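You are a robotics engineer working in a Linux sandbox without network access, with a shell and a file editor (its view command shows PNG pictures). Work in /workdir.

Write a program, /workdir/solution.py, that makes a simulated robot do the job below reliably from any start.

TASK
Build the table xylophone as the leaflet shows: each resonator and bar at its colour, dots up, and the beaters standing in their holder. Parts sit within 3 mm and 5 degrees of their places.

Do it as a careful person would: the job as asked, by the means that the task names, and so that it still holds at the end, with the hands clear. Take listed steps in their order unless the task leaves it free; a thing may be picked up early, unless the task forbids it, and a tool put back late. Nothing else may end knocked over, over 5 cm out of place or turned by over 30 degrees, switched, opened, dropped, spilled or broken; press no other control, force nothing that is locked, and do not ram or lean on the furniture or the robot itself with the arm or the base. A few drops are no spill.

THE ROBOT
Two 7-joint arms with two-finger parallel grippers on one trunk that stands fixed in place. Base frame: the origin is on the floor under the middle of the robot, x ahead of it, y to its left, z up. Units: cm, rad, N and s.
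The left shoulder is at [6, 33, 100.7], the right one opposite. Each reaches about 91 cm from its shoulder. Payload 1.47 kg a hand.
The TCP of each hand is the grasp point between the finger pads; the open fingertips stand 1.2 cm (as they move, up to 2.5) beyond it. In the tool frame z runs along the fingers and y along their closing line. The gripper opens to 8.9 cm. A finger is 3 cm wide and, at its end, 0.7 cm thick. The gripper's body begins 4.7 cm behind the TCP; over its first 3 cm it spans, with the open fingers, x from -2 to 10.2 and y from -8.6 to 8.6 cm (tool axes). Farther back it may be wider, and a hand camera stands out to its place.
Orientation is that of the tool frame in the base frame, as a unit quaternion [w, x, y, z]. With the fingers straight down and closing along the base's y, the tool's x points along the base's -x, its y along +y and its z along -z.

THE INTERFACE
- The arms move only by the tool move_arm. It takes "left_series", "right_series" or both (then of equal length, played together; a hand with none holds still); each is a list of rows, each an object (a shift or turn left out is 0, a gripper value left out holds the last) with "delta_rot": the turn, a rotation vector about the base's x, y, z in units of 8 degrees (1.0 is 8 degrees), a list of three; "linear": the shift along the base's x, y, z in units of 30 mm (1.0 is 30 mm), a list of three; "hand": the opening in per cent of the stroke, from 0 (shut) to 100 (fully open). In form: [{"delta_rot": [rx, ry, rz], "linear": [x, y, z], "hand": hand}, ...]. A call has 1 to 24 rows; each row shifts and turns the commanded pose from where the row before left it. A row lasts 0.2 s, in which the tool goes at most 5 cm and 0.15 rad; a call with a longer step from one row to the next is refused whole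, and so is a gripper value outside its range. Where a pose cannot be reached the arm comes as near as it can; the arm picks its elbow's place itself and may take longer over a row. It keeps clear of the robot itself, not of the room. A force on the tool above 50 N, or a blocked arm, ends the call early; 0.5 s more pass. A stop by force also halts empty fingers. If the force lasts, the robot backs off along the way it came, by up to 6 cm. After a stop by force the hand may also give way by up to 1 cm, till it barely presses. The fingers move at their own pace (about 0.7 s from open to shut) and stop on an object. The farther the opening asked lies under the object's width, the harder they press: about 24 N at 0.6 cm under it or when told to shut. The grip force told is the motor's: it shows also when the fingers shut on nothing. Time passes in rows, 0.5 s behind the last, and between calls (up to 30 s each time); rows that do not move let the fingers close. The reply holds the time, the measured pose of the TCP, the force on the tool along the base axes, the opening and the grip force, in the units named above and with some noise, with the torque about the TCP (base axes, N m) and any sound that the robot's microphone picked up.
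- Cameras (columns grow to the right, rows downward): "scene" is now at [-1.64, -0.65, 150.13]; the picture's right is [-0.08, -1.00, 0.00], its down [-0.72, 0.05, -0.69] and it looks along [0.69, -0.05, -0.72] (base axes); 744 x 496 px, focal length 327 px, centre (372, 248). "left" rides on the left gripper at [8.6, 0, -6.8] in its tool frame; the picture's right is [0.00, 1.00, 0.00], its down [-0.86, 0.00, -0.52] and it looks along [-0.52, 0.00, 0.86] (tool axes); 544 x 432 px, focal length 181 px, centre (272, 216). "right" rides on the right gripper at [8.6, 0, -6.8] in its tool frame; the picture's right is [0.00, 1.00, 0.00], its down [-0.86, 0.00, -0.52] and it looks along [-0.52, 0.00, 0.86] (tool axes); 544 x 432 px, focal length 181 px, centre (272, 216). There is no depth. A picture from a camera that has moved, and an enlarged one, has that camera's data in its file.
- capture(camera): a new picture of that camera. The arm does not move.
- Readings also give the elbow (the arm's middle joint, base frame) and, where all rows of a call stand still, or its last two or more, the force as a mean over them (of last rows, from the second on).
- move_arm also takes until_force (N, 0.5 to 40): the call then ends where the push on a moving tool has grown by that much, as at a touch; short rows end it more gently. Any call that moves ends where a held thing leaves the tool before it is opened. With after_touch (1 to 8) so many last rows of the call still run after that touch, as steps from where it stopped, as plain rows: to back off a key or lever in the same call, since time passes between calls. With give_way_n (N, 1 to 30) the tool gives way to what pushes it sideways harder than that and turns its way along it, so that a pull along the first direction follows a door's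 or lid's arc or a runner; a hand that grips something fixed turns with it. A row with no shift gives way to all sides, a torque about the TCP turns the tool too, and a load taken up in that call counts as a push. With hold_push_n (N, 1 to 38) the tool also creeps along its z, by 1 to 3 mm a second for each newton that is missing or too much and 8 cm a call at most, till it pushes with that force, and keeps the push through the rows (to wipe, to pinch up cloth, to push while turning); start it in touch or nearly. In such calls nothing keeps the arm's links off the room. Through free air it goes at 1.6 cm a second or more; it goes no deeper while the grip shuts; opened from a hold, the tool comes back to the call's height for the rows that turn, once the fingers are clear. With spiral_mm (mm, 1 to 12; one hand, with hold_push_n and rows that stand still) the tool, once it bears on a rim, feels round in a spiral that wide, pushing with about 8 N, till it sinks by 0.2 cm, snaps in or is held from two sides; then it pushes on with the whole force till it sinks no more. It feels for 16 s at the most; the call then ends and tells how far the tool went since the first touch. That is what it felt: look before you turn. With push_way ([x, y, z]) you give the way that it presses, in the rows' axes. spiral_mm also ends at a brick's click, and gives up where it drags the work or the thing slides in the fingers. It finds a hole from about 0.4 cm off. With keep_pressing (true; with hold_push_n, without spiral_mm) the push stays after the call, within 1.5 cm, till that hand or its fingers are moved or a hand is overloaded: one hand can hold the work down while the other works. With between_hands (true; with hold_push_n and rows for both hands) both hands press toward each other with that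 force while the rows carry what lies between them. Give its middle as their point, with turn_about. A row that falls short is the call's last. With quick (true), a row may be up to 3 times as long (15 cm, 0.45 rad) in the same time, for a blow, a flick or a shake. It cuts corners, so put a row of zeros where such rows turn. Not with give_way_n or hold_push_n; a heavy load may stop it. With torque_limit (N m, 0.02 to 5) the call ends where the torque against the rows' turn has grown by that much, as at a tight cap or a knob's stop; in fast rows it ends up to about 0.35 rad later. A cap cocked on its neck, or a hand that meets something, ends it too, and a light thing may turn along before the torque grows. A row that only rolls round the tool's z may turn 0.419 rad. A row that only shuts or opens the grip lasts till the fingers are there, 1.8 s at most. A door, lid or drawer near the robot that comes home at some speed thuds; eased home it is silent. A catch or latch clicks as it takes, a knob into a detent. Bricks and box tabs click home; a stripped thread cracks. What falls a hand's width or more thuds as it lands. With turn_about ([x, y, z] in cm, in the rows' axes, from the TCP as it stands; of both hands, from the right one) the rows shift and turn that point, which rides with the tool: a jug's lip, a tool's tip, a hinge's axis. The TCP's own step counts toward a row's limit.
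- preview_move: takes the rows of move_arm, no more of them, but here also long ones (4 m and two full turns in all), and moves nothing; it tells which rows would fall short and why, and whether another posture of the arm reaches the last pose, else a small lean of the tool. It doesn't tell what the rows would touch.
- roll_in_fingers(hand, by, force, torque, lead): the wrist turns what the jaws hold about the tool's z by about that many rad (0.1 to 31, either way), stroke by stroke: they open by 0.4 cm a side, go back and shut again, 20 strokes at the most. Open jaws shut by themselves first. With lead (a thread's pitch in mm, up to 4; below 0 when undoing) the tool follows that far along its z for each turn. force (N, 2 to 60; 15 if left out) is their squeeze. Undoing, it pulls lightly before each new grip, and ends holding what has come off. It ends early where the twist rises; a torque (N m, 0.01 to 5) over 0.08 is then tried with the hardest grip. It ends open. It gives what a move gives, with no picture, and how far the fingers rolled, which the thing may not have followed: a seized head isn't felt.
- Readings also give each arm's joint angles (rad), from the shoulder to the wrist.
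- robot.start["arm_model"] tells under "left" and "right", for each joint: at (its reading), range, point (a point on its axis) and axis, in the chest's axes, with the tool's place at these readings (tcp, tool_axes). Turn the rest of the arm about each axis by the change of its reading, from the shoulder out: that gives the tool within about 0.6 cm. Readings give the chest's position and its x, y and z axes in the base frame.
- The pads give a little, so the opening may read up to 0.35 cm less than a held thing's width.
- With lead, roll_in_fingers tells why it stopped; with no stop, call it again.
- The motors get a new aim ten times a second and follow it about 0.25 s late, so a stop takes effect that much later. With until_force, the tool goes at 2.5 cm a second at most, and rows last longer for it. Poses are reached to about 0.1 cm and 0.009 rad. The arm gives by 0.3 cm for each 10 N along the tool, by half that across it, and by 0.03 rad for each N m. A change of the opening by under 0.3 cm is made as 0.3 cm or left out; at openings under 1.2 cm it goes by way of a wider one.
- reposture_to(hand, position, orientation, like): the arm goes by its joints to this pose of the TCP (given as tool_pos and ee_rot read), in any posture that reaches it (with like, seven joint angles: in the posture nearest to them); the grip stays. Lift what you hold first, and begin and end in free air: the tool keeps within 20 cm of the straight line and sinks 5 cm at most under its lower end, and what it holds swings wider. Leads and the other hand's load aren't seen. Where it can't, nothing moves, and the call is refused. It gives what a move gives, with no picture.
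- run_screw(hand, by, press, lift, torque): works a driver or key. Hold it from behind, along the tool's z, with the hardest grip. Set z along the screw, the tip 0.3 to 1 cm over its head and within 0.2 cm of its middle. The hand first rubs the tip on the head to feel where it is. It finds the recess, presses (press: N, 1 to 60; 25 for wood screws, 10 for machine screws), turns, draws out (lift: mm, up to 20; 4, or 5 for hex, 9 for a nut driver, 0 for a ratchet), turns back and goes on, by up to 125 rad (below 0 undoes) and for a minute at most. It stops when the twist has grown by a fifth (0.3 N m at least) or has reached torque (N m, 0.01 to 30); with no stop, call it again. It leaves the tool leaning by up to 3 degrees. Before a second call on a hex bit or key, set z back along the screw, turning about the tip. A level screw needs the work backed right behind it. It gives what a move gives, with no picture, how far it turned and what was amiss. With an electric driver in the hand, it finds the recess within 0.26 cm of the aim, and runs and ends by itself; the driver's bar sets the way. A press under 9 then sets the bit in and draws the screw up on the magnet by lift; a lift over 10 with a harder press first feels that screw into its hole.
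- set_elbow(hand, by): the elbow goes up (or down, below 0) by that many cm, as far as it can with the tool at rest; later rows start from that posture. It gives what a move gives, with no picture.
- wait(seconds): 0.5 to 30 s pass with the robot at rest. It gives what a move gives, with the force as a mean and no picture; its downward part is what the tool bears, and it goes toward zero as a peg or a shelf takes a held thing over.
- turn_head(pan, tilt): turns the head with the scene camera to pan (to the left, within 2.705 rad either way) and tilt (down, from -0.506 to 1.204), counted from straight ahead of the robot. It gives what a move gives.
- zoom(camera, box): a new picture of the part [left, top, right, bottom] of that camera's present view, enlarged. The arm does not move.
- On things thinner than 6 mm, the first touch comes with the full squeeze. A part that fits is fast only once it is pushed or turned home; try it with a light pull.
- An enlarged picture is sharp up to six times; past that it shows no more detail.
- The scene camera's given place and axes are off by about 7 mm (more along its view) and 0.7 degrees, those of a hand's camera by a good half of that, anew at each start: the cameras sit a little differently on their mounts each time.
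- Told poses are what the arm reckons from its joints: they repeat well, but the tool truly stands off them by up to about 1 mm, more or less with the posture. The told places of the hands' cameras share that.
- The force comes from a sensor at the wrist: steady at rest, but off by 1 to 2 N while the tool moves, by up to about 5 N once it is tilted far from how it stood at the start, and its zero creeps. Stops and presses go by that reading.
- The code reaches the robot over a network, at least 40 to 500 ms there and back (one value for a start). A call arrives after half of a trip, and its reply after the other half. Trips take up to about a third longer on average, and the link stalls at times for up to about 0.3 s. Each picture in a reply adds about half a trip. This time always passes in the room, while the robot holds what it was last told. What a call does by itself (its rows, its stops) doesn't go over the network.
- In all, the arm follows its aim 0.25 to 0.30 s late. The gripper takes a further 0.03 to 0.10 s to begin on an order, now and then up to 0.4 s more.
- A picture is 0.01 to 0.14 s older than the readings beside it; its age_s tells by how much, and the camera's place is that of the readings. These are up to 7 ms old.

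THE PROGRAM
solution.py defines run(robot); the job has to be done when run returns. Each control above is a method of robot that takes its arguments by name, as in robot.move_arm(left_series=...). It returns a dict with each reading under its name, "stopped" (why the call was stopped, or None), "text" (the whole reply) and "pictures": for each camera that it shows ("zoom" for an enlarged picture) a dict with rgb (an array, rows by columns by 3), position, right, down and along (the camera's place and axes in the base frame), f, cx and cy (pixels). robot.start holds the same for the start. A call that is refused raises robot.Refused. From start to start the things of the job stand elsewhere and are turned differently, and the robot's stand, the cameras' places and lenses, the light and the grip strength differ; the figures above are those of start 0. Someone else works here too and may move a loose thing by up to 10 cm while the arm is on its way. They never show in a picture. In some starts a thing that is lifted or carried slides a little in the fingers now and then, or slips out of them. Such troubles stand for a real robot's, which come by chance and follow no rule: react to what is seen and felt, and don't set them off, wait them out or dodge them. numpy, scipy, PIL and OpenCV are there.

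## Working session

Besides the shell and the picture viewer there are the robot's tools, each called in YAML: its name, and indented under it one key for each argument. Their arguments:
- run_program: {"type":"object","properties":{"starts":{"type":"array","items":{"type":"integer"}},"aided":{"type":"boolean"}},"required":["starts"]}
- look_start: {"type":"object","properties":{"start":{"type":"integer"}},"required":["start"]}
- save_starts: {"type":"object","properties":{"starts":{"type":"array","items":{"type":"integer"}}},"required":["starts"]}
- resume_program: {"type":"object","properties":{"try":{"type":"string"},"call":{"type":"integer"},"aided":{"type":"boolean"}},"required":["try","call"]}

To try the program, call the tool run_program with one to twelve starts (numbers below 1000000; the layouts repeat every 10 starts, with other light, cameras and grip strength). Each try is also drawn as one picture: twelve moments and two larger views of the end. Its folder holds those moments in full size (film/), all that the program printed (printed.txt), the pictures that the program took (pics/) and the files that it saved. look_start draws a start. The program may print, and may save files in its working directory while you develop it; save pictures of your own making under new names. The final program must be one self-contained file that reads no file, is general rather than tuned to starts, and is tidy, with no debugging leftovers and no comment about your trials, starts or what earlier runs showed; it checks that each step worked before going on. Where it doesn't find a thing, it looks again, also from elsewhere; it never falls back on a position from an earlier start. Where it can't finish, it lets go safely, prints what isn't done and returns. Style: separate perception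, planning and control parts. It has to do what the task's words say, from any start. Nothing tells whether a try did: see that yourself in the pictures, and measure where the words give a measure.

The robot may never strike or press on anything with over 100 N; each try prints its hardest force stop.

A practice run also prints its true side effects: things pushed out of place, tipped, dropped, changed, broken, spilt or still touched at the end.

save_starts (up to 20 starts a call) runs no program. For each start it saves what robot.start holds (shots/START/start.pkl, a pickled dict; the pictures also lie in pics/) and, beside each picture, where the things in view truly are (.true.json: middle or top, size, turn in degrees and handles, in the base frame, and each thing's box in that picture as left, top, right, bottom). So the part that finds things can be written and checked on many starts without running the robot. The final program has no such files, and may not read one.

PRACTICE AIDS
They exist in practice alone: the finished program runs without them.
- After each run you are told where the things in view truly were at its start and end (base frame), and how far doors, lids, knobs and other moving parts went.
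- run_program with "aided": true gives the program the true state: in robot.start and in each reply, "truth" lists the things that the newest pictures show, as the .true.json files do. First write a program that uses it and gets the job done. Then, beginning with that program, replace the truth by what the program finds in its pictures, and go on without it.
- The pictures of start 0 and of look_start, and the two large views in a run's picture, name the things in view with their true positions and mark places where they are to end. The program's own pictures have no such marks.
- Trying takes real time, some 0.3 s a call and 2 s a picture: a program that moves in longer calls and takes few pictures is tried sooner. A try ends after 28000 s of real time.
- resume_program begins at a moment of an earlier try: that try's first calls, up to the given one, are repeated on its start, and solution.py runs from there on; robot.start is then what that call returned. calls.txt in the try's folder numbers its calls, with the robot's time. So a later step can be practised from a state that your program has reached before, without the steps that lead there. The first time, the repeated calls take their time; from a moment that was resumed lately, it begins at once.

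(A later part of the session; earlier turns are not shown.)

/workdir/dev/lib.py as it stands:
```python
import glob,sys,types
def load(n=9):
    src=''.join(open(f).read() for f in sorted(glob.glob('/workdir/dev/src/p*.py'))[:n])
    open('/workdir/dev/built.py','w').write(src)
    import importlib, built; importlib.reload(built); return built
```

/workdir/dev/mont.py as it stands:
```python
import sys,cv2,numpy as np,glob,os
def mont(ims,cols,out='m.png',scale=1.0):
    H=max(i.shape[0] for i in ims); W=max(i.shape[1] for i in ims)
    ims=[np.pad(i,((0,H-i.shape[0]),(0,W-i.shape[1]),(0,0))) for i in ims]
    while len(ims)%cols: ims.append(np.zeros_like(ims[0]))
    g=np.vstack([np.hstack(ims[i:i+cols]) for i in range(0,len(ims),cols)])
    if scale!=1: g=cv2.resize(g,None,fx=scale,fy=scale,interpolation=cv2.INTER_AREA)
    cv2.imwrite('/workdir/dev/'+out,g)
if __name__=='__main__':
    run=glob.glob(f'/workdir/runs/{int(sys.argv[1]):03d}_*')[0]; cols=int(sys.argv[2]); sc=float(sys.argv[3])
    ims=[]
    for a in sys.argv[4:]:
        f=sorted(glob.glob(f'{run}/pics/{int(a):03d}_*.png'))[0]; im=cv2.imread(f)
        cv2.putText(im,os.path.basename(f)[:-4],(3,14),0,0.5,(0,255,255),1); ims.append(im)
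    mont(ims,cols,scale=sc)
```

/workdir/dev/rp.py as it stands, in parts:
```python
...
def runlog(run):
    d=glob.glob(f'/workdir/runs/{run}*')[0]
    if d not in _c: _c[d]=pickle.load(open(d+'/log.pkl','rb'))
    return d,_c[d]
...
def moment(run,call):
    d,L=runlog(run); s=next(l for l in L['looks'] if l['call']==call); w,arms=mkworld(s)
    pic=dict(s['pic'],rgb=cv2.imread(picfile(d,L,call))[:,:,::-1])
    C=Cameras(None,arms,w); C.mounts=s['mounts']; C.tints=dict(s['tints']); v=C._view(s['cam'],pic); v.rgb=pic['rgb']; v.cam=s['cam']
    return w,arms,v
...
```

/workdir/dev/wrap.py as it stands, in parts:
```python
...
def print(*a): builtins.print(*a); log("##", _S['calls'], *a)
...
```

```bash
cd /workdir/dev; cat src/p3_perception.py
```

```text
# ======================================================================================
# Perception
# ======================================================================================

PAINT_TABLE = np.array(list(PAINTS.values()), np.float32)
GREY, DARK, STICK = map(PAINT_NAMES.index, ("grey", "dark", "stick"))
# Edges of these paints often stand before the same paint, so they aren't missed.
FAINT = [PAINT_NAMES.index(paint) for paint in ("grey", "wood", "stick", "rosewood")]


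def likeness(colours, paint):
    """From 0 to 1: how well balanced colours (rows, columns, 3) match a paint, or one per row."""
    hue, saturation, value = cv2.split(cv2.cvtColor(colours, cv2.COLOR_RGB2HSV))
    middle, spread, dullest, richest, darkest, brightest = PAINT_TABLE[np.atleast_1d(paint)].T[:, :, None]
    off_hue = np.abs((hue - middle + 180) % 360 - 180)
    return (np.clip(2.4 - 1.4 * off_hue / spread, 0, 1)
            * np.clip(1 + np.minimum(saturation - dullest, richest - saturation) / 0.12, 0, 1)
            * np.clip(1 + np.minimum(value - darkest, brightest - value) / 0.2, 0, 1))


def unclipped(rgb):
    """Gives back the red that overexposure cuts off, without which warm colours look paler and greener."""
    red, green, blue = cv2.split(rgb.astype(np.float32))
    orange = (red > 225) & (green < np.minimum(2.2 * red - 345, 205)) & (blue < 100)
    yellow = (red > 232) & (green > 0.92 * red) & (blue < 125)
    pink = (red > 248) & (green < 228) & (blue > green + 15)
    least = green * (1.8 * orange + 1.17 * yellow + 1.45 * pink).astype(np.float32)
    return cv2.merge([np.maximum(red, least), green, blue])


class View:
    """One picture with its camera's pose, corrected by the error of the camera's mount."""

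    def __init__(self, picture, mount, blockers=()):
        axes = np.c_[picture["right"], picture["down"], picture["along"]]
        self.told = shift(*picture["position"])
        self.told[:3, :3] = Rotation.from_matrix(axes).as_matrix()
        self.pose = self.told @ mount
        self.focal, self.centre = picture["f"], np.array([picture["cx"], picture["cy"]]) - 0.5
        self.image = cv2.GaussianBlur(unclipped(picture["rgb"]), (0, 0), 0.7)
        self.size = np.array(self.image.shape[1::-1])
        self.blockers, self.maps = list(blockers), {}
        self.covered = self._mask(self.blockers)

    @property
    def eye(self):
        return self.pose[:3, 3]

    def project(self, points):
        """Pixels and depths of points."""
        local = (points - self.eye) @ self.pose[:3, :3]
        depth = np.maximum(local[..., 2], 1e-3)
        return self.focal * local[..., :2] / depth[..., None] + self.centre, depth

    def on_plane(self, pixels, height):
        rays = np.c_[(pixels - self.centre) / self.focal, np.ones(len(pixels))] @ self.pose[:3, :3].T
        rays = rays[rays[:, 2] < -0.05]
        return self.eye + rays * ((height - self.eye[2]) / rays[:, 2:])

    def _mask(self, solids):
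        mask = np.zeros(self.image.shape[:2], np.uint8)
        for solid in solids:
            pixels, depth = self.project(skin(solid, 3.0))
            if (depth > 0.5).sum() > 2:
                cv2.fillConvexPoly(mask, cv2.convexHull(np.rint(pixels[depth > 0.5]).astype(np.int32)), 1)
        return mask > 0

    def cells(self, points):
        """Index of the pixel of each point, and whether that pixel shows the room."""
        pixels = np.rint(np.clip(self.project(points)[0], -1, 1e4)).astype(int)
        inside = ((pixels >= 0) & (pixels < self.size)).all(axis=-1)
        index = np.where(inside, pixels[..., 1] * self.size[0] + pixels[..., 0], 0)
        return index, inside & ~self.covered.ravel()[index]

    def balance(self, table_height, tint):
        """Makes the bare table white, and gives its colour; of a known tint only the brightness may change."""
        index, shown = self.cells(lattice(np.arange(52, 90), np.arange(-56, 57), table_height))
        colours = self.image.reshape(-1, 3)[index[shown]]
        if tint is None:
            grey = colours[colours.min(axis=1) > np.maximum(0.68 * colours.max(axis=1), 35)]
            colour = np.median(grey if len(grey) else self.image.reshape(-1, 3), axis=0)
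        else:
            ratios = colours / tint
            gains = ratios[(np.ptp(ratios, axis=1) < 0.1 * ratios[:, 1]) & (ratios[:, 1] > 0.45), 1]
            colour = tint * (np.median(gains) if len(gains) > 150 else 1)
        self.image /= colour.astype(np.float32)
        return colour

    def paint_map(self, paint):
        if paint not in self.maps:
            self.maps[paint] = likeness(self.image, PAINT_NAMES.index(paint))
        return self.maps[paint]


def agreement(view, thing, poses):
    """For each pose: from 0 to 1, how well the view shows the thing's patches there."""
    axes, origins = poses[:, :3, :3].transpose(0, 2, 1), poses[:, None, :3, 3]
    logs, weights = 0.0, 0.0
    for patch in thing.patches:
        points = patch.points @ axes + origins
        index, shown = view.cells(points)
        facing = np.ones_like(shown)
        if patch.normals is not None:
            normals = np.broadcast_to(patch.normals, patch.points.shape) @ axes
            facing = (normals * unit(view.eye - points)).sum(axis=2) > 0.25
        match = view.paint_map(patch.paint).ravel()[index]
        match = np.where(shown, match if patch.present else 1 - match, 0.55)
        weight = np.minimum(facing.sum(axis=1) / 2, 1)
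        share = (match * facing).sum(axis=1) / np.maximum(facing.sum(axis=1), 1)
        logs += weight * np.log(np.maximum(share + 0.03, patch.doubt))
        weights += weight
    return np.exp(logs / np.maximum(weights, 1e-6)) * (weights > 0)


def guesses(view, thing, rest, height, region, count=3):
    """The best few distinct poses in which the thing rests at a height with its key on its paint."""
    key, paint = thing.keys[0 if rest[2, 2] > 0.5 else -1]
    pixels = np.argwhere((view.paint_map(paint) > 0.6) & ~view.covered)[:, ::-1]
    level = height + moved(rest, key)[2]
    cells, hits = np.unique(np.rint(view.on_plane(pixels, level)[:, :2] / 0.4), axis=0, return_counts=True)
    spots = np.c_[0.4 * cells, np.full(len(cells), level)][np.argsort(-hits)]
    spots = spots[region(spots)][:600]
    radius = max(norm(moved(rest, patch.points - key)[:, :2], axis=1).max() for patch in thing.patches)
    turns = np.array([turn(Z, yaw) for yaw in np.linspace(0, 360, int(12 * radius), endpoint=False)])
    turned = turns @ shift(*-moved(rest, key)) @ rest
    turned[:, 2, 3] = height + rest[2, 3]
    scored = []
    for first in range(0, len(spots), 100):
        poses = np.repeat(turned[None], len(spots[first:first + 100]), axis=0)
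        poses[:, :, :2, 3] += spots[first:first + 100, None, :2]
        scores = agreement(view, thing, poses.reshape(-1, 4, 4)).reshape(len(poses), -1)
        scored += [(row.max(), options[row.argmax()]) for row, options in zip(scores, poses)]
    found = []
    for score, pose in sorted(scored, key=lambda guess: -guess[0]):
        if score > 0.5 and len(found) < count and all(gap_between(pose, other)[0] > 1.2 for _, other in found):
            found.append((score, pose))
    return found


# sought: how many edges ought to be found anywhere; plain: how many against the bare table.
Marks = namedtuple("Marks", "view points pixels normals sought plain")


def find_marks(view, outline, pose, blockers, reach):
    """Looks up to reach cm to each side of an outline for the edges of its paints.

    A stick before other wood shows only by its shade.
    """
    world = moved_edges(pose, outline)
    pixels, depth = view.project(world["point"])
    along, inward = (100 * (view.project(world["point"] + 0.01 * world[field])[0] - pixels)
                     for field in ("along", "inward"))
    normals = unit(along[:, ::-1] * (1, -1))
    breadth = (normals * inward).sum(axis=1)
    normals *= -np.sign(breadth[:, None])
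    keep = (depth > 2) & (np.abs(breadth) > 1.6) & ((pixels > 4) & (pixels < view.size - 5)).all(axis=1)
    if blockers:
        keep[keep] = ~Solids(blockers).hide(view.eye, world["point"][keep])
    outline, pixels, depth, normals = outline[keep], pixels[keep], depth[keep], normals[keep]
    if not keep.any():
        return Marks(view, outline["point"], pixels, normals, 0, 0)
    span = np.clip(reach * view.focal / depth, 1.5, 45)[:, None]
    offsets = np.arange(-2 * int(span.max()) - 8, 2 * int(span.max()) + 9) / 2
    across = (pixels[:, None] + offsets[:, None] * normals[:, None]).astype(np.float32)
    colours = cv2.remap(view.image, across, None, cv2.INTER_LINEAR, borderMode=cv2.BORDER_REPLICATE)
    match, light = likeness(colours, outline["paint"]), colours.max(axis=2) + 0.03
    drop, shade = match[:, :-8] - match[:, 8:], 1.4 * (0.9 - light[:, :-8] / light[:, 8:])
    paints = outline["paint"][:, None]
    drop = np.select([paints == DARK, paints == STICK], [shade, np.maximum(drop, shade)], drop)
    slope = norm(colours[:, 5:-3] - colours[:, 3:-5], axis=2)
    offsets = offsets[4:-4]
    peak = (slope >= np.roll(slope, 1, axis=1)) & (slope >= np.roll(slope, -1, axis=1)) & (np.abs(offsets) <= span)
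    merit = peak * np.sqrt(slope) * (drop > 0.3) * drop * (1 - 0.4 * (offsets / span) ** 2)
    rows, best = np.arange(len(merit)), merit[:, 1:-1].argmax(axis=1) + 1
    before, top, after = (slope[rows, best + i] for i in (-1, 0, 1))
    offset = offsets[best] + 0.25 * (before - after) / np.minimum(before - 2 * top + after, -1e-6)
    good = merit[rows, best] > 0.05
    return Marks(view, outline["point"][good], (pixels + offset[:, None] * normals)[good], normals[good],
                 (good | ~np.isin(outline["paint"], FAINT)).sum(), (good | (outline["paint"] != GREY)).sum())


def misfit(marks, pose):
    """How far each mark lies off the outline (cm), its noise, and its change with a nudge."""
    view, points = marks.view, moved(pose, marks.points)
    pixels, depth = view.project(points)
    errors = ((marks.pixels - pixels) * marks.normals).sum(axis=1) * depth / view.focal
    slant = ((pixels - view.centre) * marks.normals).sum(axis=1) / view.focal
    gradient = np.c_[marks.normals, -slant] @ view.pose[:3, :3].T
    change = np.c_[gradient, np.radians(np.cross(points - pose[:3, 3], gradient))]
    return errors, np.hypot(0.025, 0.4 * depth / view.focal), change


class Fit(namedtuple("Fit", "pose support cover count marks")):
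    @property
    def weight(self):
        """How much speaks for this fit, against others of the same thing."""
        return self.support * self.count


def fit_outline(views, outline_for, pose, doubt, solids_for, reach, axes=np.eye(3)):
    """Fits a pose to the edges in the views.

    doubt is the spread of the given pose: shifts along and turns about the given axes.
    support tells which share of the outline that should be in sight was found in its place.
    """
    prior = np.kron(np.eye(2), axes.T) / np.asarray(doubt, float)[:, None]
    guess = pose
    for scope in np.geomspace(reach, 0.1, 3 + int(reach > 0.4) + int(reach > 0.9)):
        marks = [find_marks(view, outline_for(moved(inv(pose), view.eye)), pose,
                            solids_for(pose, view), scope) for view in views]
        for _ in range(4):
            errors, noise, change = map(np.concatenate, zip(*[misfit(m, pose) for m in marks]))
            weights = 1 / (2 * noise * np.hypot(1, errors / np.hypot(noise, scope / 4)))
            system = np.r_[change * weights[:, None], prior]
            wanted = np.r_[errors * weights, prior @ step_between(pose, guess)]
            pose = nudged(pose, np.linalg.lstsq(system, wanted, rcond=None)[0])
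    count = int((np.abs(errors) < 2 * noise).sum())
    sought, plain = sum(m.sought for m in marks), sum(m.plain for m in marks)
    return Fit(pose, count / max(sought, 1), count / max(plain, 1), count, marks)


def calibrate(sightings, frame_pose, frame_doubt):
    """One camera's mount error and the frame's pose, from marks on the frame and the fingers.

    Each sighting is marks with the pose of what they lie on, or with None for the frame.
    """
    doubt = np.r_[[0.5] * 6, frame_doubt]

    def errors(values):
        found = [values / doubt]
        for marks, pose in sightings:
            marks.view.pose = marks.view.told @ nudged(np.eye(4), values[:6])
            error, noise, _ = misfit(marks, nudged(frame_pose, values[6:]) if pose is None else pose)
            found.append(np.arctan(error / noise / 3))
        return np.concatenate(found)

    values = least_squares(errors, np.zeros(12), x_scale=doubt).x
    return nudged(np.eye(4), values[:6]), nudged(frame_pose, values[6:])


# Doubts: of a part on the table, leaning or caught, and of the frame, also as an uncalibrated camera sees it.
RESTING = (1.0, 1.0, 0.06, 0.15, 0.15, 5.0)
LEANING = (1.0, 1.0, 0.7, 8.0, 8.0, 8.0)
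CAUGHT = (0.4, 0.4, 0.4, 4.0, 4.0, 4.0)
STANDING = (0.5, 0.5, 0.15, 0.25, 0.25, 1.5)
UNCALIBRATED = (2.0, 2.0, 2.0, 0.6, 0.6, 3.0)


def track(world, thing, views, pose, doubt, reach, axes=np.eye(3)):
    """Fits a thing, with all that sits on it, while the other known things may hide it."""
    members = {thing: np.eye(4), **{part: part.local for part in world.parts if part.holder is thing}}
    others = world.solids(members, -0.04)
    own = [solid for member, local in members.items() for solid in posed(local, member.solids, -0.04)]

    def outline_for(eye):
        return np.concatenate([moved_edges(local, member.outline(moved(inv(local), eye)))
                               for member, local in members.items()])

    def solids_for(at, view):
        return others + posed(at, own) + view.blockers

    return fit_outline(views, outline_for, pose, doubt, solids_for, reach, axes)


def frame_marks(world, view, pose):
    return track(world, world.frame, [view], pose, [1.0] * 6, 0.35).marks[0]


def finger_marks(view, tool, width):
    outline = finger_outline(width)
    return fit_outline([view], lambda eye: outline, tool, [0.5] * 6, lambda pose, view: [], 1.0).marks[0]


def overlaps(world, thing, pose):
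    """Whether the thing would be inside one of the loose parts."""
    others = [solid for part in world.loose() if part is not thing for solid in posed(part.pose, part.solids)]
    points = np.concatenate([skin(solid, 1.0) for solid in posed(pose, thing.solids)])
    return bool(others) and Solids(others).distance(points, 1.0).min() < -0.5


def borne(world, part, pose):
    """Whether the part would rest on the table or on something else, rather than float."""
    points = np.concatenate([skin(solid, 1.0) for solid in posed(pose, part.solids)])
    height = points[:, 2].min() - world.table_height
    return height > -0.8 and min(height, Solids(world.solids([part])).distance(points, 1.0).min()) < 0.8


def quality(view, thing, fit):
    return agreement(view, thing, fit.pose[None])[0] * fit.support * (fit.count > 15 and fit.cover > thing.least_cover)


def around(pose, radius):
    return lambda spots: norm(spots[:, :2] - pose[:2, 3], axis=1) < radius


def within_reach(spots):
    return (spots[:, 0] > 45) & (spots[:, 0] < 100) & (np.abs(spots[:, 1]) < 66)


def vacant(world, thing, view, region):
    """Narrows a region to the spots that neither another known thing nor the leaflet fills or hides."""
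    twins = [part for part in world.parts if part.kind == thing.kind and part is not thing and part.local is not None]
    others = world.solids([thing], 0.4) + [solid for part in twins for solid in posed(part.pose, part.solids, 1.0)]
    if thing is not world.frame:
        others += posed(raised(world.frame.pose, -Frame.HEIGHT), world.frame.leaflet_space)
    return lambda spots: region(spots) & ~Solids(others).hide(view.eye, spots) if others else region(spots)


def best_pose(thing, sightings):
    """The pose of the best of some fits, each given with its view; or None if none is good."""
    rated = [(quality(view, thing, fit), fit) for view, fit in sightings]
    rated = [(merit * np.sqrt(fit.count), fit.pose) for merit, fit in rated if merit > 0.42]
    return thing.named_pose(max(rated, key=lambda option: option[0])[1]) if rated else None


def resting_fits(world, thing, views, heights, region, doubt=RESTING):
    """Fits of the thing lying at one of the heights, each with its view; the usual way of lying first."""
    found = []
    for rest in thing.rests:
        for view in views:
            free = vacant(world, thing, view, region)
            options = [guess for height in heights for guess in guesses(view, thing, rest, height, free)]
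            poses = [pose for _, pose in sorted(options, key=lambda guess: -guess[0])[:3]]
            if rest is not thing.rests[0]:
                poses += [turned_about(pose, moved(pose, thing.middle)) for pose in poses]
            fits = [track(world, thing, [view], pose, doubt, 0.7) for pose in poses]
            found += [(view, fit) for fit in fits if not overlaps(world, thing, fit.pose)]
        if any(quality(view, thing, fit) > 0.8 for view, fit in found):
            break
    return found


def search(world, thing, views, heights, doubt=RESTING):
    """The pose in which the views show the thing lying anywhere at one of the heights; or None."""
    return best_pose(thing, resting_fits(world, thing, views, heights, within_reach, doubt))


def confirm(world, part, views):
    """The pose of a loose part if the views show it about where it was, else None."""
    pose = best_pose(part, [(view, track(world, part, [view], part.pose, RESTING, 0.5)) for view in views])
    return pose if pose is None or gap_between(part.pose, pose)[0] > 0.8 else part.pose


def best_in_all(world, part, views, poses):
    """The pose, fitted from one of these, that suits all the views best; or None. Leaning must fit clearly better."""
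    rated = []
    for pose, (doubt, reach, weight) in product(poses, ((RESTING, 0.7, 1.0), (LEANING, 1.2, 0.8))):
        fit = track(world, part, views, pose, doubt, reach)
        merit = fit.support * np.mean([agreement(view, part, fit.pose[None])[0] for view in views])
        if merit > 0.4 and fit.count > 30 and fit.cover > 0.8 * part.least_cover and borne(world, part, fit.pose):
            rated.append((weight * merit * fit.count, fit.pose))
    return part.named_pose(max(rated, key=lambda option: option[0])[1]) if rated else None


def search_closely(world, part, views):
    """The pose of a part from close views of where it was seen; or None."""
    fits = resting_fits(world, part, views, [world.table_height], around(part.pose, 14))
    fits.sort(key=lambda sighting: -sighting[1].weight)
    return best_in_all(world, part, views, [part.pose] + [fit.pose for _, fit in fits[:6]])


def search_leaning(world, part, views, more_views=()):
    """The pose of a part that lies on or against something: guessed in some views, fitted in all; or None."""
    tilts = [turn(axis, angle) for axis in (X, Y) for angle in (0, 15, 35, 60, 90, 120, 150, 175)][1:]
    heights, all_views, best = world.table_height + np.arange(0.5, 18, 1.2), [*views, *more_views], []
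    for tilt in tilts:
        poses = [pose for view, height in product(views, heights)
                 for _, pose in guesses(view, part, tilt, height, vacant(world, part, view, within_reach), 1)
                 if borne(world, part, pose)]
        if poses:
            scores = sum(agreement(view, part, np.array(poses)) for view in all_views)
            best += [poses[index] for index in np.argsort(-scores)[:2]]
    return best_in_all(world, part, all_views, best)


def frame_guesses(world, view, last):
    """Poses to try for a frame that isn't at its last pose: beside it, or where its dots or bars are."""
    frame, height = world.frame, world.table_height
    poses = [shift(*offset) @ last for offset in lattice((0, -2.5, 2.5), (0, -2.5, 2.5), 0)]
    poses += [pose for _, pose in guesses(view, frame, frame.rests[0], height, around(last, 18))]
    for bar in [bar for bar in world.bars if bar in world.seated][-3:]:
        for _, pose in guesses(view, bar, bar.rests[0], height + frame.HEIGHT + Rail.FELT, around(bar.pose, 14), 1):
            poses += [pose @ turn(Z, yaw) @ inv(bar.local) for yaw in (0, 180)]
    return poses


def follow_frame(world, view, doubt=STANDING):
    """The frame's pose as this view shows it, also if it has been moved; or None."""
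    frame = world.frame
    last = levelled(frame.pose)
    last[2, 3] = world.table_height + frame.HEIGHT
    best = track(world, frame, [view], last, doubt, 0.5)
    if best.support < 0.55 or doubt is UNCALIBRATED:
        wide = np.maximum(doubt, (2, 2, 0, 0, 0, 4))
        fits = [track(world, frame, [view], pose, wide, 1.5) for pose in frame_guesses(world, view, last)]
        best = max([best] + fits, key=lambda fit: fit.weight)
    return best.pose if best.support > 0.4 and best.count > 60 else None


def follow_loose(world, part, view):
    """The pose of a loose part as this view shows it; or None. It counts as moved if it fits clearly better so."""
    fit = track(world, part, [view], part.pose, RESTING, 0.6)
    merit = quality(view, part, fit)
    if merit > 0.55:
        return fit.pose
    elsewhere = resting_fits(world, part, [view], [world.table_height], around(part.pose, 14))
    if merit > 0.28 and all(quality(view, part, other) < merit + 0.22 for _, other in elsewhere):
        return fit.pose
    return best_pose(part, elsewhere)


def in_plain_view(world, part, view):
    """Whether the view would show most of the part, and from near enough."""
    points = moved(part.pose, part.outline(moved(inv(part.pose), view.eye))["point"])
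    shown = view.cells(points)[1] & ~Solids(world.solids([part])).hide(view.eye, points)
    return shown.mean() > 0.6 and norm(points.mean(axis=0) - view.eye) < 32


def follow_held(world, part, views, gripped):
    """The pose of a part in the fingers, in which it may have slid from the gripped pose; or None."""
    axes, doubt = gripped[:3, :3], np.array(part.held_doubt)
    fit = track(world, part, views, gripped, doubt, part.held_reach, axes)
    if fit.marks[0].sought < 20:
        return gripped

    def best_from(poses):
        fits = [track(world, part, views, pose, doubt * (2, 1, 2, 1, 3, 1), 0.6, axes) for pose in poses]
        return max(fits, key=lambda other: other.weight)

    if isinstance(part, Bar):
        # The long sides of a bar still fit when it has swung about the pads.
        pads = part.holder.pose @ shift(-1, 0, 1)
        best = best_from([pads @ turn(Y, tilt) @ inv(pads) @ gripped for tilt in (-12, -6, 6, 12)])
        fit = best if best.weight > 1.25 * fit.weight else fit
    if fit.support < 0.6:
        best = best_from([gripped @ shift(x, 0, z) @ turn(Y, tilt * doubt[4])
                          for x, z, tilt in product((-0.6, 0, 0.6), (0, -0.6), (-4, 0, 4))])
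        fit = best if best.support > fit.support + 0.15 else fit
    return fit.pose if fit.support > 0.4 and fit.count > 11 else None


def follow_hole(world, beater, view):
    """The frame's pose, level and at its own height, shifted so that the beater's hole is where the view shows it."""
    frame, hole = world.frame, world.frame.HOLDER_HOLE * (world.side_for(beater), 1, 1)
    spot, = view.on_plane(view.project(moved(frame.pose, hole[None]))[0], world.table_height + frame.HEIGHT + hole[2])
    stick = posed(beater.pose, beater.solids, 0.1)
    fit = fit_outline([view], lambda eye: ring_edges(eye, np.zeros(3), 0.5, "dark", 40), shift(*spot),
                      (0.5, 0.5, 1e-3, 1e-3, 1e-3, 1e-3), lambda pose, view: stick, 0.5)
    found = fit.pose if fit.support > 0.4 and fit.count > 10 else shift(*spot)
    return found @ turn(Z, heading(frame.pose[:3, 0])) @ shift(*-hole)


def by_touch(part, pose, eye, height):
    """A held part's pose, moved along the line of sight so that its end is at a height that it touched."""
    end, = moved(pose, part.mating_points())
    ray, error = unit(end - eye), height - end[2]
    return shift(*ray * error / ray[2]) @ pose if abs(error) < 0.8 else pose


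def shows_key(view, thing, pose):
    point, paint = thing.keys[0]
    (index,), (shown,) = view.cells(moved(pose, point[None]))
    return shown and view.paint_map(paint).ravel()[index] > 0.5


def caught_pose(world, part, view):
    """The part's pose if the view shows it caught with one end above its seat, else None."""
    seat, points = world.seat(part), part.mating_points()
    fits = [track(world, part, [view], seat @ catch, CAUGHT, 0.6) for catch in part.catches()]
    least = 1.4 * track(world, part, [view], seat, part.seated_doubt, 0.4).weight
    fits = [fit for fit in fits if fit.support > 0.7 and fit.weight > least
            and (moved(fit.pose, points) - moved(seat, points))[:, 2].max() > 0.6 * part.entry]
    return max(fits, key=lambda fit: fit.weight).pose if fits else None


def seated_pose(world, part, view):
    """The part's pose if the view shows it in its seat, else None. A beater must show its ball, not just wood."""
    seats = [world.seat(part) @ play for play in part.plays]
    fits = [track(world, part, [view], seat, part.seated_doubt, 0.4) for seat in seats]
    fit, seat = max(zip(fits, seats), key=lambda option: option[0].weight)
    distance, angle = gap_between(part.like(fit.pose, seat), seat)
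    seen = fit.support > part.least_support and fit.count > 15 and distance < part.seated_gap and angle < 3.5
    if isinstance(part, Beater):
        seen = seen and shows_key(view, part, fit.pose)
    return fit.pose if seen and caught_pose(world, part, view) is None else None
```

```bash
cd /workdir/dev; ls ../runs | tail -12; grep -E "^(==|##|--)" ../runs/043_start155/out.txt | grep -n -E "seated_pose|check_seat|==" | tail -40 | cut -c1-200
```

```text
041_start135
042_start115
043_start121
043_start122
043_start124
043_start130
043_start133
043_start137
043_start139
043_start143
043_start145
043_start155
1:== 27 cpu13 red resonator left c0.3/0.0  pick [ 52.35 -27.74  83.76] az-47.6 p50.0 r-0.0 o5.0 place [76.5  15.89 86.52] az-19.9 p50.0 r-0.1
2:== 52 cpu14 orange resonator left c0.5/0.0  pick [61.48 31.61 82.86] az-6.1 p50.0 r0.0 o5.0 place [76.49 11.79 86.79] az-19.6 p50.0 r-0.0
3:== 74 cpu15 yellow resonator right c0.4/0.0  pick [ 57.18 -48.63  82.06] az-8.8 p50.0 r-0.0 o5.0 place [76.65  6.78 86.52] az40.4 p50.1 r-0.0
4:== 99 cpu16 green resonator left c0.5/0.0  pick [56.5  49.09 81.65] az6.2 p50.0 r0.0 o5.0 place [76.65  3.56 86.49] az-39.8 p49.9 r-0.1
5:== 120 cpu17 teal resonator right c0.3/0.0  pick [ 62.2  -32.65  80.94] az12.2 p50.0 r-0.0 o5.0 place [76.7  -1.59 86.52] az40.4 p50.0 r-0.0
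6:== 142 cpu18 blue resonator left c0.4/0.0  pick [52.15 29.7  80.34] az-13.2 p50.0 r-0.0 o5.0 place [76.72 -4.84 86.5 ] az-39.9 p49.8 r-0.0
7:== 163 cpu18 purple resonator right c0.4/0.0  pick [ 55.15 -38.27  79.87] az1.8 p50.0 r-0.0 o5.0 place [ 76.75 -10.    86.53] az40.3 p49.9 r0.0
8:== 184 cpu19 pink resonator right c0.4/0.0  pick [58.12 21.82 79.56] az36.0 p50.0 r-0.0 o5.0 place [ 76.66 -14.27  86.74] az30.2 p49.8 r-0.2
9:== 205 cpu20 pin rail 1 right c0.4/0.0  pick [54.34 -0.59 78.71] az3.0 p57.9 r-0.0 o6.2 place [81.37  1.   88.25] az-2.9 p57.8 r-0.1
10:== 228 cpu21 pin rail 2 right c0.4/0.0  pick [60.9   0.41 78.74] az-0.5 p57.9 r-0.0 o6.2 place [71.79  1.04 88.22] az3.3 p58.2 r-0.2
11:== 248 cpu24 beater 1 left c2.7/1.1 STAGE pick [64.38 13.39 77.38] az-67.9 p46.4 r-22.5 o1.7 place [ 57.11 -29.32  77.75] az-60.0 p42.0 r0.0
12:== 268 cpu26 beater 2 right c2.3/0.7 STAGE pick [ 65.4  -18.23  77.18] az82.8 p42.5 r7.5 o1.7 place [57.21 25.17 77.39] az60.0 p42.0 r0.0
13:== 288 cpu27 red bar left c1.2/0.8  pick [73.63 26.56 76.91] az-4.5 p66.0 r-0.0 o4.5 place [72.66 15.7  88.29] az-0.3 p66.2 r-0.1
14:== 309 cpu29 orange bar right c0.9/0.0  pick [ 76.05 -37.25  77.11] az-1.5 p55.9 r0.0 o4.0 place [76.1  11.52 88.49] az-0.0 p56.2 r0.1
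15:== 328 cpu30 yellow bar left c0.5/0.0  pick [80.8  38.46 77.15] az-6.8 p56.0 r0.0 o4.5 place [76.12  7.33 88.62] az-0.2 p56.2 r-0.2
16:== 348 cpu31 green bar right c0.7/0.1  pick [ 71.65 -26.11  77.13] az1.8 p55.9 r-0.0 o4.5 place [74.61  3.26 88.65] az0.0 p56.0 r0.1
17:== 367 cpu33 teal bar right c0.6/0.0  pick [ 72.07 -46.74  77.03] az-12.4 p55.9 r-0.1 o4.5 place [76.11 -0.92 88.69] az-0.3 p56.1 r0.0
18:== 385 cpu34 blue bar left c0.6/0.0  pick [76.2  32.01 77.15] az-0.3 p56.0 r-0.0 o4.5 place [76.1  -4.94 88.81] az-0.7 p56.1 r0.5
19:== 405 cpu35 purple bar left c0.6/0.0  pick [68.96 48.08 77.15] az-2.2 p56.0 r0.0 o4.5 place [76.15 -9.11 88.92] az-0.6 p56.0 r0.7
20:== 431 cpu37 pink bar right c0.5/0.0  pick [ 73.8  -31.97  77.12] az-0.1 p55.9 r0.0 o4.5 place [ 76.11 -13.26  89.  ] az-0.9 p56.2 r0.7
```

```bash
cd /workdir/dev; cat wrap.py | head -120; cat mk.py
```

```text
# ---------------- development wrapper ----------------
import builtins, pickle, time, traceback, os, sys
np.set_printoptions(precision=2, suppress=True, linewidth=200)
_LOG = open("out.txt", "w"); _S = dict(calls=0, b=None, looks=[], t0=time.process_time())
def log(*a): builtins.print(*a, file=_LOG, flush=True)
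def print(*a): builtins.print(*a); log("##", _S['calls'], *a)
def desc(T): return f"{T[:3,3]} az{heading(T[:3,2]):.1f} p{np.degrees(np.arccos(-T[2,2])):.1f} r{np.degrees(np.arcsin(T[2,1])):.1f}"
def snapshot():
    b = _S['b']; w = b.world
    nm = lambda h: None if h is None else 'frame' if h is w.frame else h.hand
    return dict(h=w.table_height, things=[(t.local, nm(t.holder)) for t in [w.frame] + w.parts], seated={w.parts.index(p): s for p, s in w.seated.items()},
                mounts=dict(b.cameras.mounts), tints=dict(b.cameras.tints), area=b.area, parked={h: a.parked for h, a in b.arms.items()},
                read={k: v for k, v in b.link.readings.items() if k not in ('pictures', 'text', 'truth')}, call=_S['calls'])
_call = Link.call
def call(self, control, **k):
    _S['calls'] += 1
    try: r = _call(self, control, **k)
    except Setback as e: _S['calls'] -= 1; log('   REFUSED', e); raise
    if control not in ('capture', 'zoom', 'turn_head'):
        h = k.get('hand') or ('left' if 'left_series' in k else 'right'); a = _S['b'].arms[h]
        log(f"{_S['calls']:4d} t{r['time_s']:.0f} {control[:4]} {h[0]} n{len(k.get(h+'_series',[]))} {desc(a.pose)} w{a.width} F{r[h+'_contact_force']}", 'G' if 'until_force' in k else '', (r['stopped'] or '')[:150], ' '.join(l for l in r['text'].split('\n') if 'sound' in l.lower())[:150])
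    return r
Link.call = call
_follow = Arm.follow
def follow_(self, waypoints, *a, **k):
    ok = _follow(self, waypoints, *a, **k)
    if not ok and not self.link.readings['stopped']: log('-- SHORT of', desc(waypoints[-1]), '|', self.link.readings['text'].replace('\n', ' | ')[:1200])
    return ok
Arm.follow = follow_
_view = Cameras._view
def view_(self, camera, picture):
    v = _view(self, camera, picture); s = snapshot(); s['cam'] = camera; s['truth'] = self.link.readings.get('truth'); s['pic'] = {k: x for k, x in picture.items() if k != 'rgb'}; _S['looks'].append(s)
    log(f"{_S['calls']:4d} look {camera}"); return v
Cameras._view = view_
_track = track
def track(world, thing, views, pose, doubt, reach, axes=np.eye(3)):
    f = _track(world, thing, views, pose, doubt, reach, axes); fn = sys._getframe(1).f_code.co_name
    if fn == 'seated_pose' and isinstance(thing, Beater): return f
    if fn in ('follow_held','follow_frame') and reach in (0.6, 1.5) or fn not in ('follow_frame', 'follow_held', 'seated_pose', 'follow_loose'): return f
    if fn in ('follow_frame', 'follow_held', 'seated_pose') or fn == 'follow_loose' and (thing is _S.get('part') or f.support < 0.6):
        log(f"       {fn} {thing.name} {step_between(pose, thing.like(f.pose, pose) if thing is not world.frame else f.pose)} s{f.support:.2f} n{f.count}")
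    return f
_fh = follow_held
def follow_held(world, part, view, gripped):
    p = _fh(world, part, view, gripped)
    if p is None or gap_between(p, gripped)[0] > 0.2 or gap_between(p, gripped)[1] > 2: log("       SLID", None if p is None else step_between(np.eye(4), inv(gripped) @ p))
    return p
_sp = seated_pose
def seated_pose(world, part, view):
    p = _sp(world, part, view)
    if isinstance(part, Beater): log("       seated_pose", part.name, None if p is None else step_between(world.seat(part), p))
    return p
_cp = caught_pose
def caught_pose(world, part, view):
    p = _cp(world, part, view)
    if p is not None: log("-- caught", part.name, step_between(world.seat(part), p))
    return p
_ex = Builder.examine
def ex(self, part):
    a = part.pose; t = time.process_time(); _ex(self, part); p = part.local; _S.setdefault('exams', []).append((_S['calls'], part.name))
    log(f"-- {_S['calls']} exam {part.name} {a[:3,3]} z{a[:3,2]} ->", None if p is None else f"{p[:3,3]} z{p[:3,2]} {'LEAN' * part.leaning(self.world.table_height)}", f"{time.process_time()-t:.0f}s")
Builder.examine = ex
_co = Builder.carry_out
def co(self, plan):
    _S['part'] = plan.part
    log(f"== {_S['calls']} cpu{time.process_time()-_S['t0']:.0f} {plan.part.name} {plan.hand} c{plan.cost:.1f}/{plan.grasp.cost:.1f} {'STAGE' if plan.spot is not None else ''}{'DRAG' * plan.dragged} pick {desc(plan.carry[0])} o{plan.opening} place {desc(plan.carry[-1])}")
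    _S.setdefault('states', {})[_S['calls']] = snapshot()
    return _co(self, plan)
Builder.carry_out = co
_init = Builder.__init__
def init(self, robot):
    if RESUME: robot.start.setdefault('arm_model', RESUME['model']); [robot.start.setdefault(k, v) for k, v in RESUME['read'].items()]
    _init(self, robot); _S['b'] = self
    if RESUME:
        s = RESUME; w = self.world; _S['calls'] = s['call']
        def bearings():
            w.table_height = s['h']
            for t, (l, h) in zip([w.frame] + w.parts, s['things']): t.local = l; t.holder = None if h is None else w.frame if h == 'frame' else self.arms[h]
            w.seated.update({w.parts[i]: x for i, x in s['seated'].items()}); self.cameras.mounts = s['mounts']; self.cameras.tints = s['tints']; self.area = s['area']
            for h, a in self.arms.items(): a.parked = s['parked'][h]
        self.get_ready = bearings
Builder.__init__ = init
_run = run
def run(robot):
    try: _run(robot)
    except Exception: print(traceback.format_exc())
    log('cpu', round(time.process_time() - _S['t0']), 'calls', _S['calls'])
    pickle.dump(dict(looks=_S['looks'], states=_S.get('states'), exams=_S.get('exams', []), end=snapshot(), model=robot.start['arm_model']), open('log.pkl', 'wb'))
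"""mk.py [final | RUN CALL]"""
import glob,sys,pickle,base64
src=''.join(open(f).read() for f in sorted(glob.glob('/workdir/dev/src/p*.py')))
test=None
if sys.argv[1:2]==['test']: test=sys.argv[2]; del sys.argv[1:3]
if sys.argv[1:]!=['final']:
    res='RESUME=None\n'
    if sys.argv[1:]:
        L=pickle.load(open(glob.glob(f'/workdir/runs/{sys.argv[1]}*')[0]+'/log.pkl','rb')); s=L['states'][int(sys.argv[2])]; s['model']=L['model']
        res=f"import base64,pickle\nRESUME=pickle.loads(base64.b64decode({base64.b64encode(pickle.dumps(s))!r}))\n"
    src+='\n'+res+open('/workdir/dev/wrap.py').read()
if test: src+=f"\nTEST={test.split(':')[0]!r}\nRATE,MOST,KINDS={test.split(':')[1] if ':' in test else '0.25,4,[str()]'}\n"+open('/workdir/dev/harness.py').read()
open('/workdir/solution.py','w').write(src); compile(src,'s','exec')
```

```bash
cd /workdir/dev; grep -E "^(==|##|--)|seated_pose" ../runs/043_start155/out.txt | sed -n '/red bar left/,$p' | cut -c1-150 | awk '{ if ($1=="==") print $1,$2,$4,$5; else print }' | head -70
```

```text
== 288 red bar
       seated_pose red bar [-0.01 -0.05  0.05 -0.   -0.05 -0.03] s0.92 n157
== 309 orange bar
       seated_pose orange bar [-0.03 -0.06  0.07  0.   -0.08  0.05] s0.86 n143
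== 328 yellow bar
       seated_pose yellow bar [-0.04 -0.13  0.04  0.    0.01 -0.1 ] s0.98 n164
== 348 green bar
       seated_pose green bar [ 0.02 -0.12  0.03 -0.   -0.04 -0.15] s0.95 n164
== 367 teal bar
       seated_pose teal bar [-0.03 -0.25  0.    0.    0.03 -0.09] s0.95 n145
== 385 blue bar
       seated_pose blue bar [ 0.06 -0.17 -0.02  0.    0.02  0.15] s0.93 n140
== 405 purple bar
       seated_pose purple bar [-0.03 -0.21 -0.06  0.    0.07  0.62] s0.94 n137
== 431 pink bar
       seated_pose pink bar [ 0.01 -0.3  -0.02 -0.    0.05  0.11] s0.92 n124
       seated_pose pink bar [ 0.01 -0.31 -0.01  0.    0.02  0.09] s0.88 n118
## 461 Trying again: the pink bar isn't in its seat.
       seated_pose pink bar [-0.04 -0.29 -0.01  0.    0.07  0.07] s0.92 n136
-- 507 exam pink bar [ 77.39 -13.6   86.92] z[ 0. -0.  1.] -> [ 77.31 -13.66  86.94] z[-0. -0.  1.] LEAN 2s
## 507 Stopped: no way was found for the pink bar.
## 509 Not in place: pink bar, beater 1, beater 2
```

```bash
cd /workdir/dev; grep -E "^(==|##|--)|seated_pose" ../runs/043_start143/out.txt | sed -n '/red bar /,$p' | cut -c1-150 | awk '{ if ($1=="==") print $1,$2,$4,$5; else print }' | head -70
```

```text
== 315 red bar
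       seated_pose red bar [ 0.01  0.    0.03 -0.    0.02 -0.16] s0.82 n124
== 337 orange bar
       seated_pose orange bar [ 0.01 -0.01  0.05  0.    0.01  0.31] s0.83 n134
== 357 yellow bar
       seated_pose yellow bar [ 0.06 -0.11  0.06  0.   -0.01 -0.05] s0.91 n152
== 377 green bar
       seated_pose green bar [ 0.   -0.15  0.04 -0.    0.03  0.49] s0.93 n153
== 397 teal bar
## 408 Trying again: the right arm didn't get through: stopped in row 5 (right hand): the held thing left the tool; the commanded pose is now the meas
-- 422 exam teal bar [ 75.66 -50.65  73.8 ] z[-0.  0. -1.] -> [ 75.36 -50.68  73.87] z[-0.  0. -1.]  2s
== 422 blue bar
       seated_pose blue bar [ 0.04 -0.15  0.01 -0.    0.05  0.35] s0.90 n133
== 444 purple bar
       seated_pose purple bar [-0.08 -0.14 -0.03 -0.    0.06  0.41] s0.90 n138
== 463 pink bar
       seated_pose pink bar [ 0.09 -0.15  0.03  0.01 -0.01 -0.02] s0.83 n108
== 485 teal bar
== 503 teal bar
       seated_pose teal bar [ 0.05 -0.2   0.06  0.    0.02  0.32] s0.94 n150
       seated_pose red bar [ 0.14 -0.1   0.01 -0.03 -0.03  0.07] s0.89 n196
       seated_pose orange bar [ 0.07 -0.02  0.02 -0.06 -0.07  0.51] s0.82 n176
       seated_pose yellow bar [ 0.14 -0.05  0.02  0.01 -0.03  0.02] s0.89 n180
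       seated_pose green bar [ 0.04 -0.06  0.02  0.06 -0.06  0.22] s0.90 n173
       seated_pose teal bar [ 0.09 -0.16  0.01  0.   -0.05  0.48] s0.85 n160
       seated_pose blue bar [ 0.06 -0.38  0.01  0.02 -0.01  0.22] s0.95 n155
       seated_pose purple bar [-0.1  -0.16  0.01  0.03 -0.03  0.31] s0.91 n147
       seated_pose pink bar [ 0.11 -0.17  0.    0.01  0.05  0.31] s0.93 n151
       seated_pose blue bar [ 0.05 -0.41 -0.   -0.01  0.05  0.16] s0.90 n153
       seated_pose blue bar [ 0.05 -0.41  0.   -0.01  0.05  0.16] s0.89 n156
-- 572 exam blue bar [ 90.84 -21.29  75.45] z[-1.    0.01 -0.  ] -> [79.13 -5.45 86.86] z[ 0.02 -0.    1.  ] LEAN 60s
## 579 Stopped: no way was found for the blue bar.
## 579 Not in place: blue bar, beater 1, beater 2
```

```bash
cd /workdir; ls runs/043_start143 | head -20; cat runs/043_start143/printed.txt | tail -20; cat dev/t70.py
```

```text
calls.txt
film
film.png
log.pkl
out.txt
pics
printed.txt
solution.py
Trying again: the right arm didn't get through: stopped in row 5 (right hand): the held thing left the tool; the commanded pose is now the measured one.
Stopped: no way was found for the blue bar.
Not in place: blue bar, beater 1, beater 2
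import glob,re,sys,numpy as np
np.set_printoptions(precision=2,suppress=True,linewidth=200)
R=[]
for d in sorted(sum([glob.glob(f'/workdir/runs/{r}*') for r in sys.argv[1:]],[])):
    rows=[]; cur=None
    for l in open(d+'/out.txt'):
        m=re.match(r'== \d+ cpu\d+ (\w+) bar (\w)',l)
        if l.startswith('=='): cur=None; g=0
        if m and 'STAGE' not in l: cur=(m[1],m[2])
        if cur:
            m=re.match(r' *(\d+) t\d+ move . n\d+ \[ *([-\d.]+) +([-\d.]+) +([-\d.]+) *\].* G ',l)
            if m and float(m[4])>85: g+=1
            m=re.match(r' +seated_pose \w+ bar \[(.*)\] s',l)
            if m and g: rows.append((*cur,g-1,np.array(m[1].split(),float)[[0,1,5]])); cur=None
    R.append(rows)
    if sum(r[2] for r in rows)>1: print(d[-8:],' '.join(f"{r[0][:2]}{r[1]}{'x%d'%r[2] if r[2] else ''}({100*r[3][0]:.0f},{100*r[3][1]:.0f})" for r in rows))
A=np.array([(r[3],np.mean([q[3] for q in rows[:i]],axis=0),[q[3] for q in rows[:i] if q[1]==r[1]][-1]) for rows in R for i,r in enumerate(rows) if any(q[1]==r[1] for q in rows[:i])])
print(len(A),'mean',A[:,0].mean(0),'sd',A[:,0].std(0))
for j in (1,2): print([round(np.corrcoef(A[:,0,k],A[:,j,k])[0,1],2) for k in range(3)])
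import collections
for col in 'red orange yellow green teal blue purple pink'.split():
    for h in 'lr':
        S=[r for rows in R for r in rows if r[:2]==(col,h)]
        if len(S)>5: print(col,h,len(S),'miss',sum(r[2]>0 for r in S),np.mean([r[3] for r in S],0),np.std([r[3] for r in S],0))
```

```bash
cd /workdir; ls runs/043_start143/film runs/043_start143/pics | tail -40; grep -n "seated_pose blue" -B4 runs/043_start143/out.txt | cut -c1-170 | tail -32; cat dev/rp.py
```

```text
595_scene.json
595_scene.png
596_zoom.json
596_zoom.png
597_zoom.json
597_zoom.png
598_zoom.json
598_zoom.png
600_scene.json
600_scene.png
601_zoom.json
601_zoom.png
602_zoom.json
602_zoom.png
603_zoom.json
603_zoom.png
606_right.json
606_right.png
611_left.json
611_left.png
613_left.json
613_left.png
615_left.json
615_left.png
620_right.json
620_right.png
621_zoom.json
621_zoom.png
623_right.json
623_right.png
624_zoom.json
624_zoom.png
629_scene.json
629_scene.png
630_zoom.json
630_zoom.png
631_zoom.json
631_zoom.png
632_zoom.json
632_zoom.png
252- 181 t338 move l n1 [78.69 -4.86 86.31] az-35.3 p49.9 r0.1 w3.85 F[0.3, -1.6, 1.2]   
253- 182 t340 move l n5 [78.66 -4.83 91.26] az-35.1 p49.8 r0.0 w3.85 F[-0.1, -0.4, -0.1]   
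254- 183 look left
255-       follow_frame frame [ 0.01  0.01  0.   -0.1   0.21  0.01] s0.90 n195
256:       seated_pose blue resonator [-0.   -0.02 -0.04 -0.    0.   -0.  ] s0.95 n96
--
610- 442 t820 move l n1 [78.23 -5.43 88.56] az5.1 p55.5 r0.3 w4.51 F[0.2, -0.3, 0.5]   
611- 443 t822 move l n5 [78.22 -5.4  93.53] az5.2 p55.3 r0.2 w4.51 F[0.4, -0.4, 0.5]   
612- 444 look left
613-       follow_frame frame [-0.    0.05  0.25 -0.17  0.3  -0.09] s0.63 n533
614:       seated_pose blue bar [ 0.04 -0.15  0.01 -0.    0.05  0.35] s0.90 n133
--
738-       seated_pose orange bar [ 0.07 -0.02  0.02 -0.06 -0.07  0.51] s0.82 n176
739-       seated_pose yellow bar [ 0.14 -0.05  0.02  0.01 -0.03  0.02] s0.89 n180
740-       seated_pose green bar [ 0.04 -0.06  0.02  0.06 -0.06  0.22] s0.90 n173
741-       seated_pose teal bar [ 0.09 -0.16  0.01  0.   -0.05  0.48] s0.85 n160
742:       seated_pose blue bar [ 0.06 -0.38  0.01  0.02 -0.01  0.22] s0.95 n155
--
745- 532 t995 repo r n0 [ 60.08  -5.04 105.92] az0.0 p50.2 r0.0 w4.51 F[-0.4, -0.8, 1.0]   
746- 533 t997 move r n5 [71.66 -5.05 98.77] az-0.0 p49.7 r0.2 w8.89 F[-0.1, -0.6, 1.0]   
747- 534 look right
748-       follow_frame frame [-0.61  0.01  0.12 -0.85 -0.07 -0.31] s0.66 n949
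749:       seated_pose blue bar [ 0.05 -0.41 -0.   -0.01  0.05  0.16] s0.90 n153
--
765- 552 t1022 repo r n0 [ 59.98  -5.03 105.86] az0.1 p50.1 r-0.1 w8.89 F[-0.2, -0.7, 1.1]   
766- 553 t1024 move r n5 [71.86 -5.09 98.74] az0.0 p49.9 r0.0 w8.89 F[-0.2, -0.8, 1.1]   
767- 554 look right
768-       follow_frame frame [-0.62 -0.01  0.14 -0.82 -0.02 -0.3 ] s0.66 n940
769:       seated_pose blue bar [ 0.05 -0.41  0.   -0.01  0.05  0.16] s0.89 n156
import lib; B=lib.load(); from built import *
import pickle,glob,sys,time,viz
from mont import mont
np.set_printoptions(precision=2,suppress=True,linewidth=200)
class FA:
    def __init__(s,read,hand):
        s.hand=hand; s.pose=shift(*read[hand+'_tool_pos']); s.pose[:3,:3]=Rotation.from_quat(np.roll(read[hand+'_ee_rot'],-1)).as_matrix(); s.width=read[hand+'_width']
_c={}
def runlog(run):
    d=glob.glob(f'/workdir/runs/{run}*')[0]
    if d not in _c: _c[d]=pickle.load(open(d+'/log.pkl','rb'))
    return d,_c[d]
def mkworld(s):
    w=World(); arms={h:FA(s['read'],h) for h in HANDS}; w.table_height=s['h']
    for t,(l,h) in zip([w.frame]+w.parts,s['things']): t.local=l; t.holder=None if h is None else w.frame if h=='frame' else arms[h]
    w.seated.update({w.parts[i]:x for i,x in s['seated'].items()}); return w,arms
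def picfile(d,L,call):
    f=sorted(glob.glob(f'{d}/pics/*.png'),key=lambda p:int(p.split('/')[-1].split('_')[0]))
    i=[l['call'] for l in L['looks']].index(call); p=f[i-len(L['looks'])]
    import json; j=json.load(open(p[:-3]+'json')); assert np.allclose(j['position'],L['looks'][i]['pic']['position'],atol=.02),(len(f),len(L['looks']))
    return p
def moment(run,call):
    d,L=runlog(run); s=next(l for l in L['looks'] if l['call']==call); w,arms=mkworld(s)
    pic=dict(s['pic'],rgb=cv2.imread(picfile(d,L,call))[:,:,::-1])
    C=Cameras(None,arms,w); C.mounts=s['mounts']; C.tints=dict(s['tints']); v=C._view(s['cam'],pic); v.rgb=pic['rgb']; v.cam=s['cam']
    return w,arms,v
def named(w,n): return next(t for t in [w.frame]+w.parts if t.name.startswith(n))
def overlay(v,things=(),fits=(),S=2,crop=None):
    im=cv2.resize(v.rgb[:,:,::-1],None,fx=S,fy=S,interpolation=cv2.INTER_CUBIC)
    for t,p in things:
        viz.dots(im,v.project(moved(p,t.outline(moved(inv(p),v.eye))['point']))[0],(255,255,0),0.7,S)
    viz.draw(B,v,fits,S,im)
    return im if crop is None else im[int(crop[1]*S):int(crop[3]*S),int(crop[0]*S):int(crop[2]*S)]
if __name__=='__main__':
    # rp.py RUN COLS SCALE crop|- calls...
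    crop=None if sys.argv[4]=='-' else list(map(int,sys.argv[4].split(','))); ims=[]
    for c in sys.argv[5:]:
        w,a,v=moment(sys.argv[1],int(c)); im=overlay(v,[(t,t.pose) for t in w.parts if t.local is not None and t.holder in a.values()],S=float(sys.argv[3]),crop=crop).copy()
        cv2.putText(im,c,(3,14),0,0.5,(0,255,255),1); ims.append(im)
    mont(ims,int(sys.argv[2]))
```

```bash
cd /workdir/dev; cat > t80.py <<'EOF'
from rp import *
ims=[]
for run,c in (('043_start143',534),('043_start143',444)):
    w,a,v=moment(run,c)
    ims.append(cv2.resize(v.rgb[:,:,::-1],None,fx=1.6,fy=1.6,interpolation=cv2.INTER_CUBIC))
d,L=runlog('043_start143')
print([ (l['call'],l['cam']) for l in L['looks'] if 520<l['call']<536])
mont(ims,2)
EOF
OMP_NUM_THREADS=1 python3 t80.py; sed -n 728,750p ../runs/043_start143/out.txt | cut -c1-150
```

```text
[(523, 'left'), (526, 'left'), (530, 'scene'), (531, 'scene'), (534, 'right')]
 525 t980 move l n5 [77.93 -1.06 93.61] az5.8 p56.3 r-0.2 w3.61 F[-0.2, -0.1, 0.6]   
 526 look left
       follow_frame frame [-0.03  0.02  0.14 -0.57 -0.16 -0.05] s0.72 n610
       seated_pose teal bar [ 0.05 -0.2   0.06  0.    0.02  0.32] s0.94 n150
 527 t984 move l n11 [ 59.9   -1.06 105.86] az6.1 p56.2 r-0.4 w3.63 F[-0.3, -0.2, 0.8]   
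 528 t988 repo l n0 [ 38.    55.96 108.04] az-0.0 p44.8 r0.2 w3.61 F[-0.2, -0.3, 0.7]   
 530 look scene
 531 look scene
       follow_frame frame [ 0.48 -0.1  -0.34 -0.19 -0.14  0.41] s0.63 n1114
       seated_pose red bar [ 0.14 -0.1   0.01 -0.03 -0.03  0.07] s0.89 n196
       seated_pose orange bar [ 0.07 -0.02  0.02 -0.06 -0.07  0.51] s0.82 n176
       seated_pose yellow bar [ 0.14 -0.05  0.02  0.01 -0.03  0.02] s0.89 n180
       seated_pose green bar [ 0.04 -0.06  0.02  0.06 -0.06  0.22] s0.90 n173
       seated_pose teal bar [ 0.09 -0.16  0.01  0.   -0.05  0.48] s0.85 n160
       seated_pose blue bar [ 0.06 -0.38  0.01  0.02 -0.01  0.22] s0.95 n155
       seated_pose purple bar [-0.1  -0.16  0.01  0.03 -0.03  0.31] s0.91 n147
       seated_pose pink bar [ 0.11 -0.17  0.    0.01  0.05  0.31] s0.93 n151
 532 t995 repo r n0 [ 60.08  -5.04 105.92] az0.0 p50.2 r0.0 w4.51 F[-0.4, -0.8, 1.0]   
 533 t997 move r n5 [71.66 -5.05 98.77] az-0.0 p49.7 r0.2 w8.89 F[-0.1, -0.6, 1.0]   
 534 look right
       follow_frame frame [-0.61  0.01  0.12 -0.85 -0.07 -0.31] s0.66 n949
       seated_pose blue bar [ 0.05 -0.41 -0.   -0.01  0.05  0.16] s0.90 n153
 535 t1001 move r n9 [ 59.89  -5.07 105.73] az0.1 p49.7 r0.1 w8.89 F[-0.3, -0.6, 0.9]   
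```

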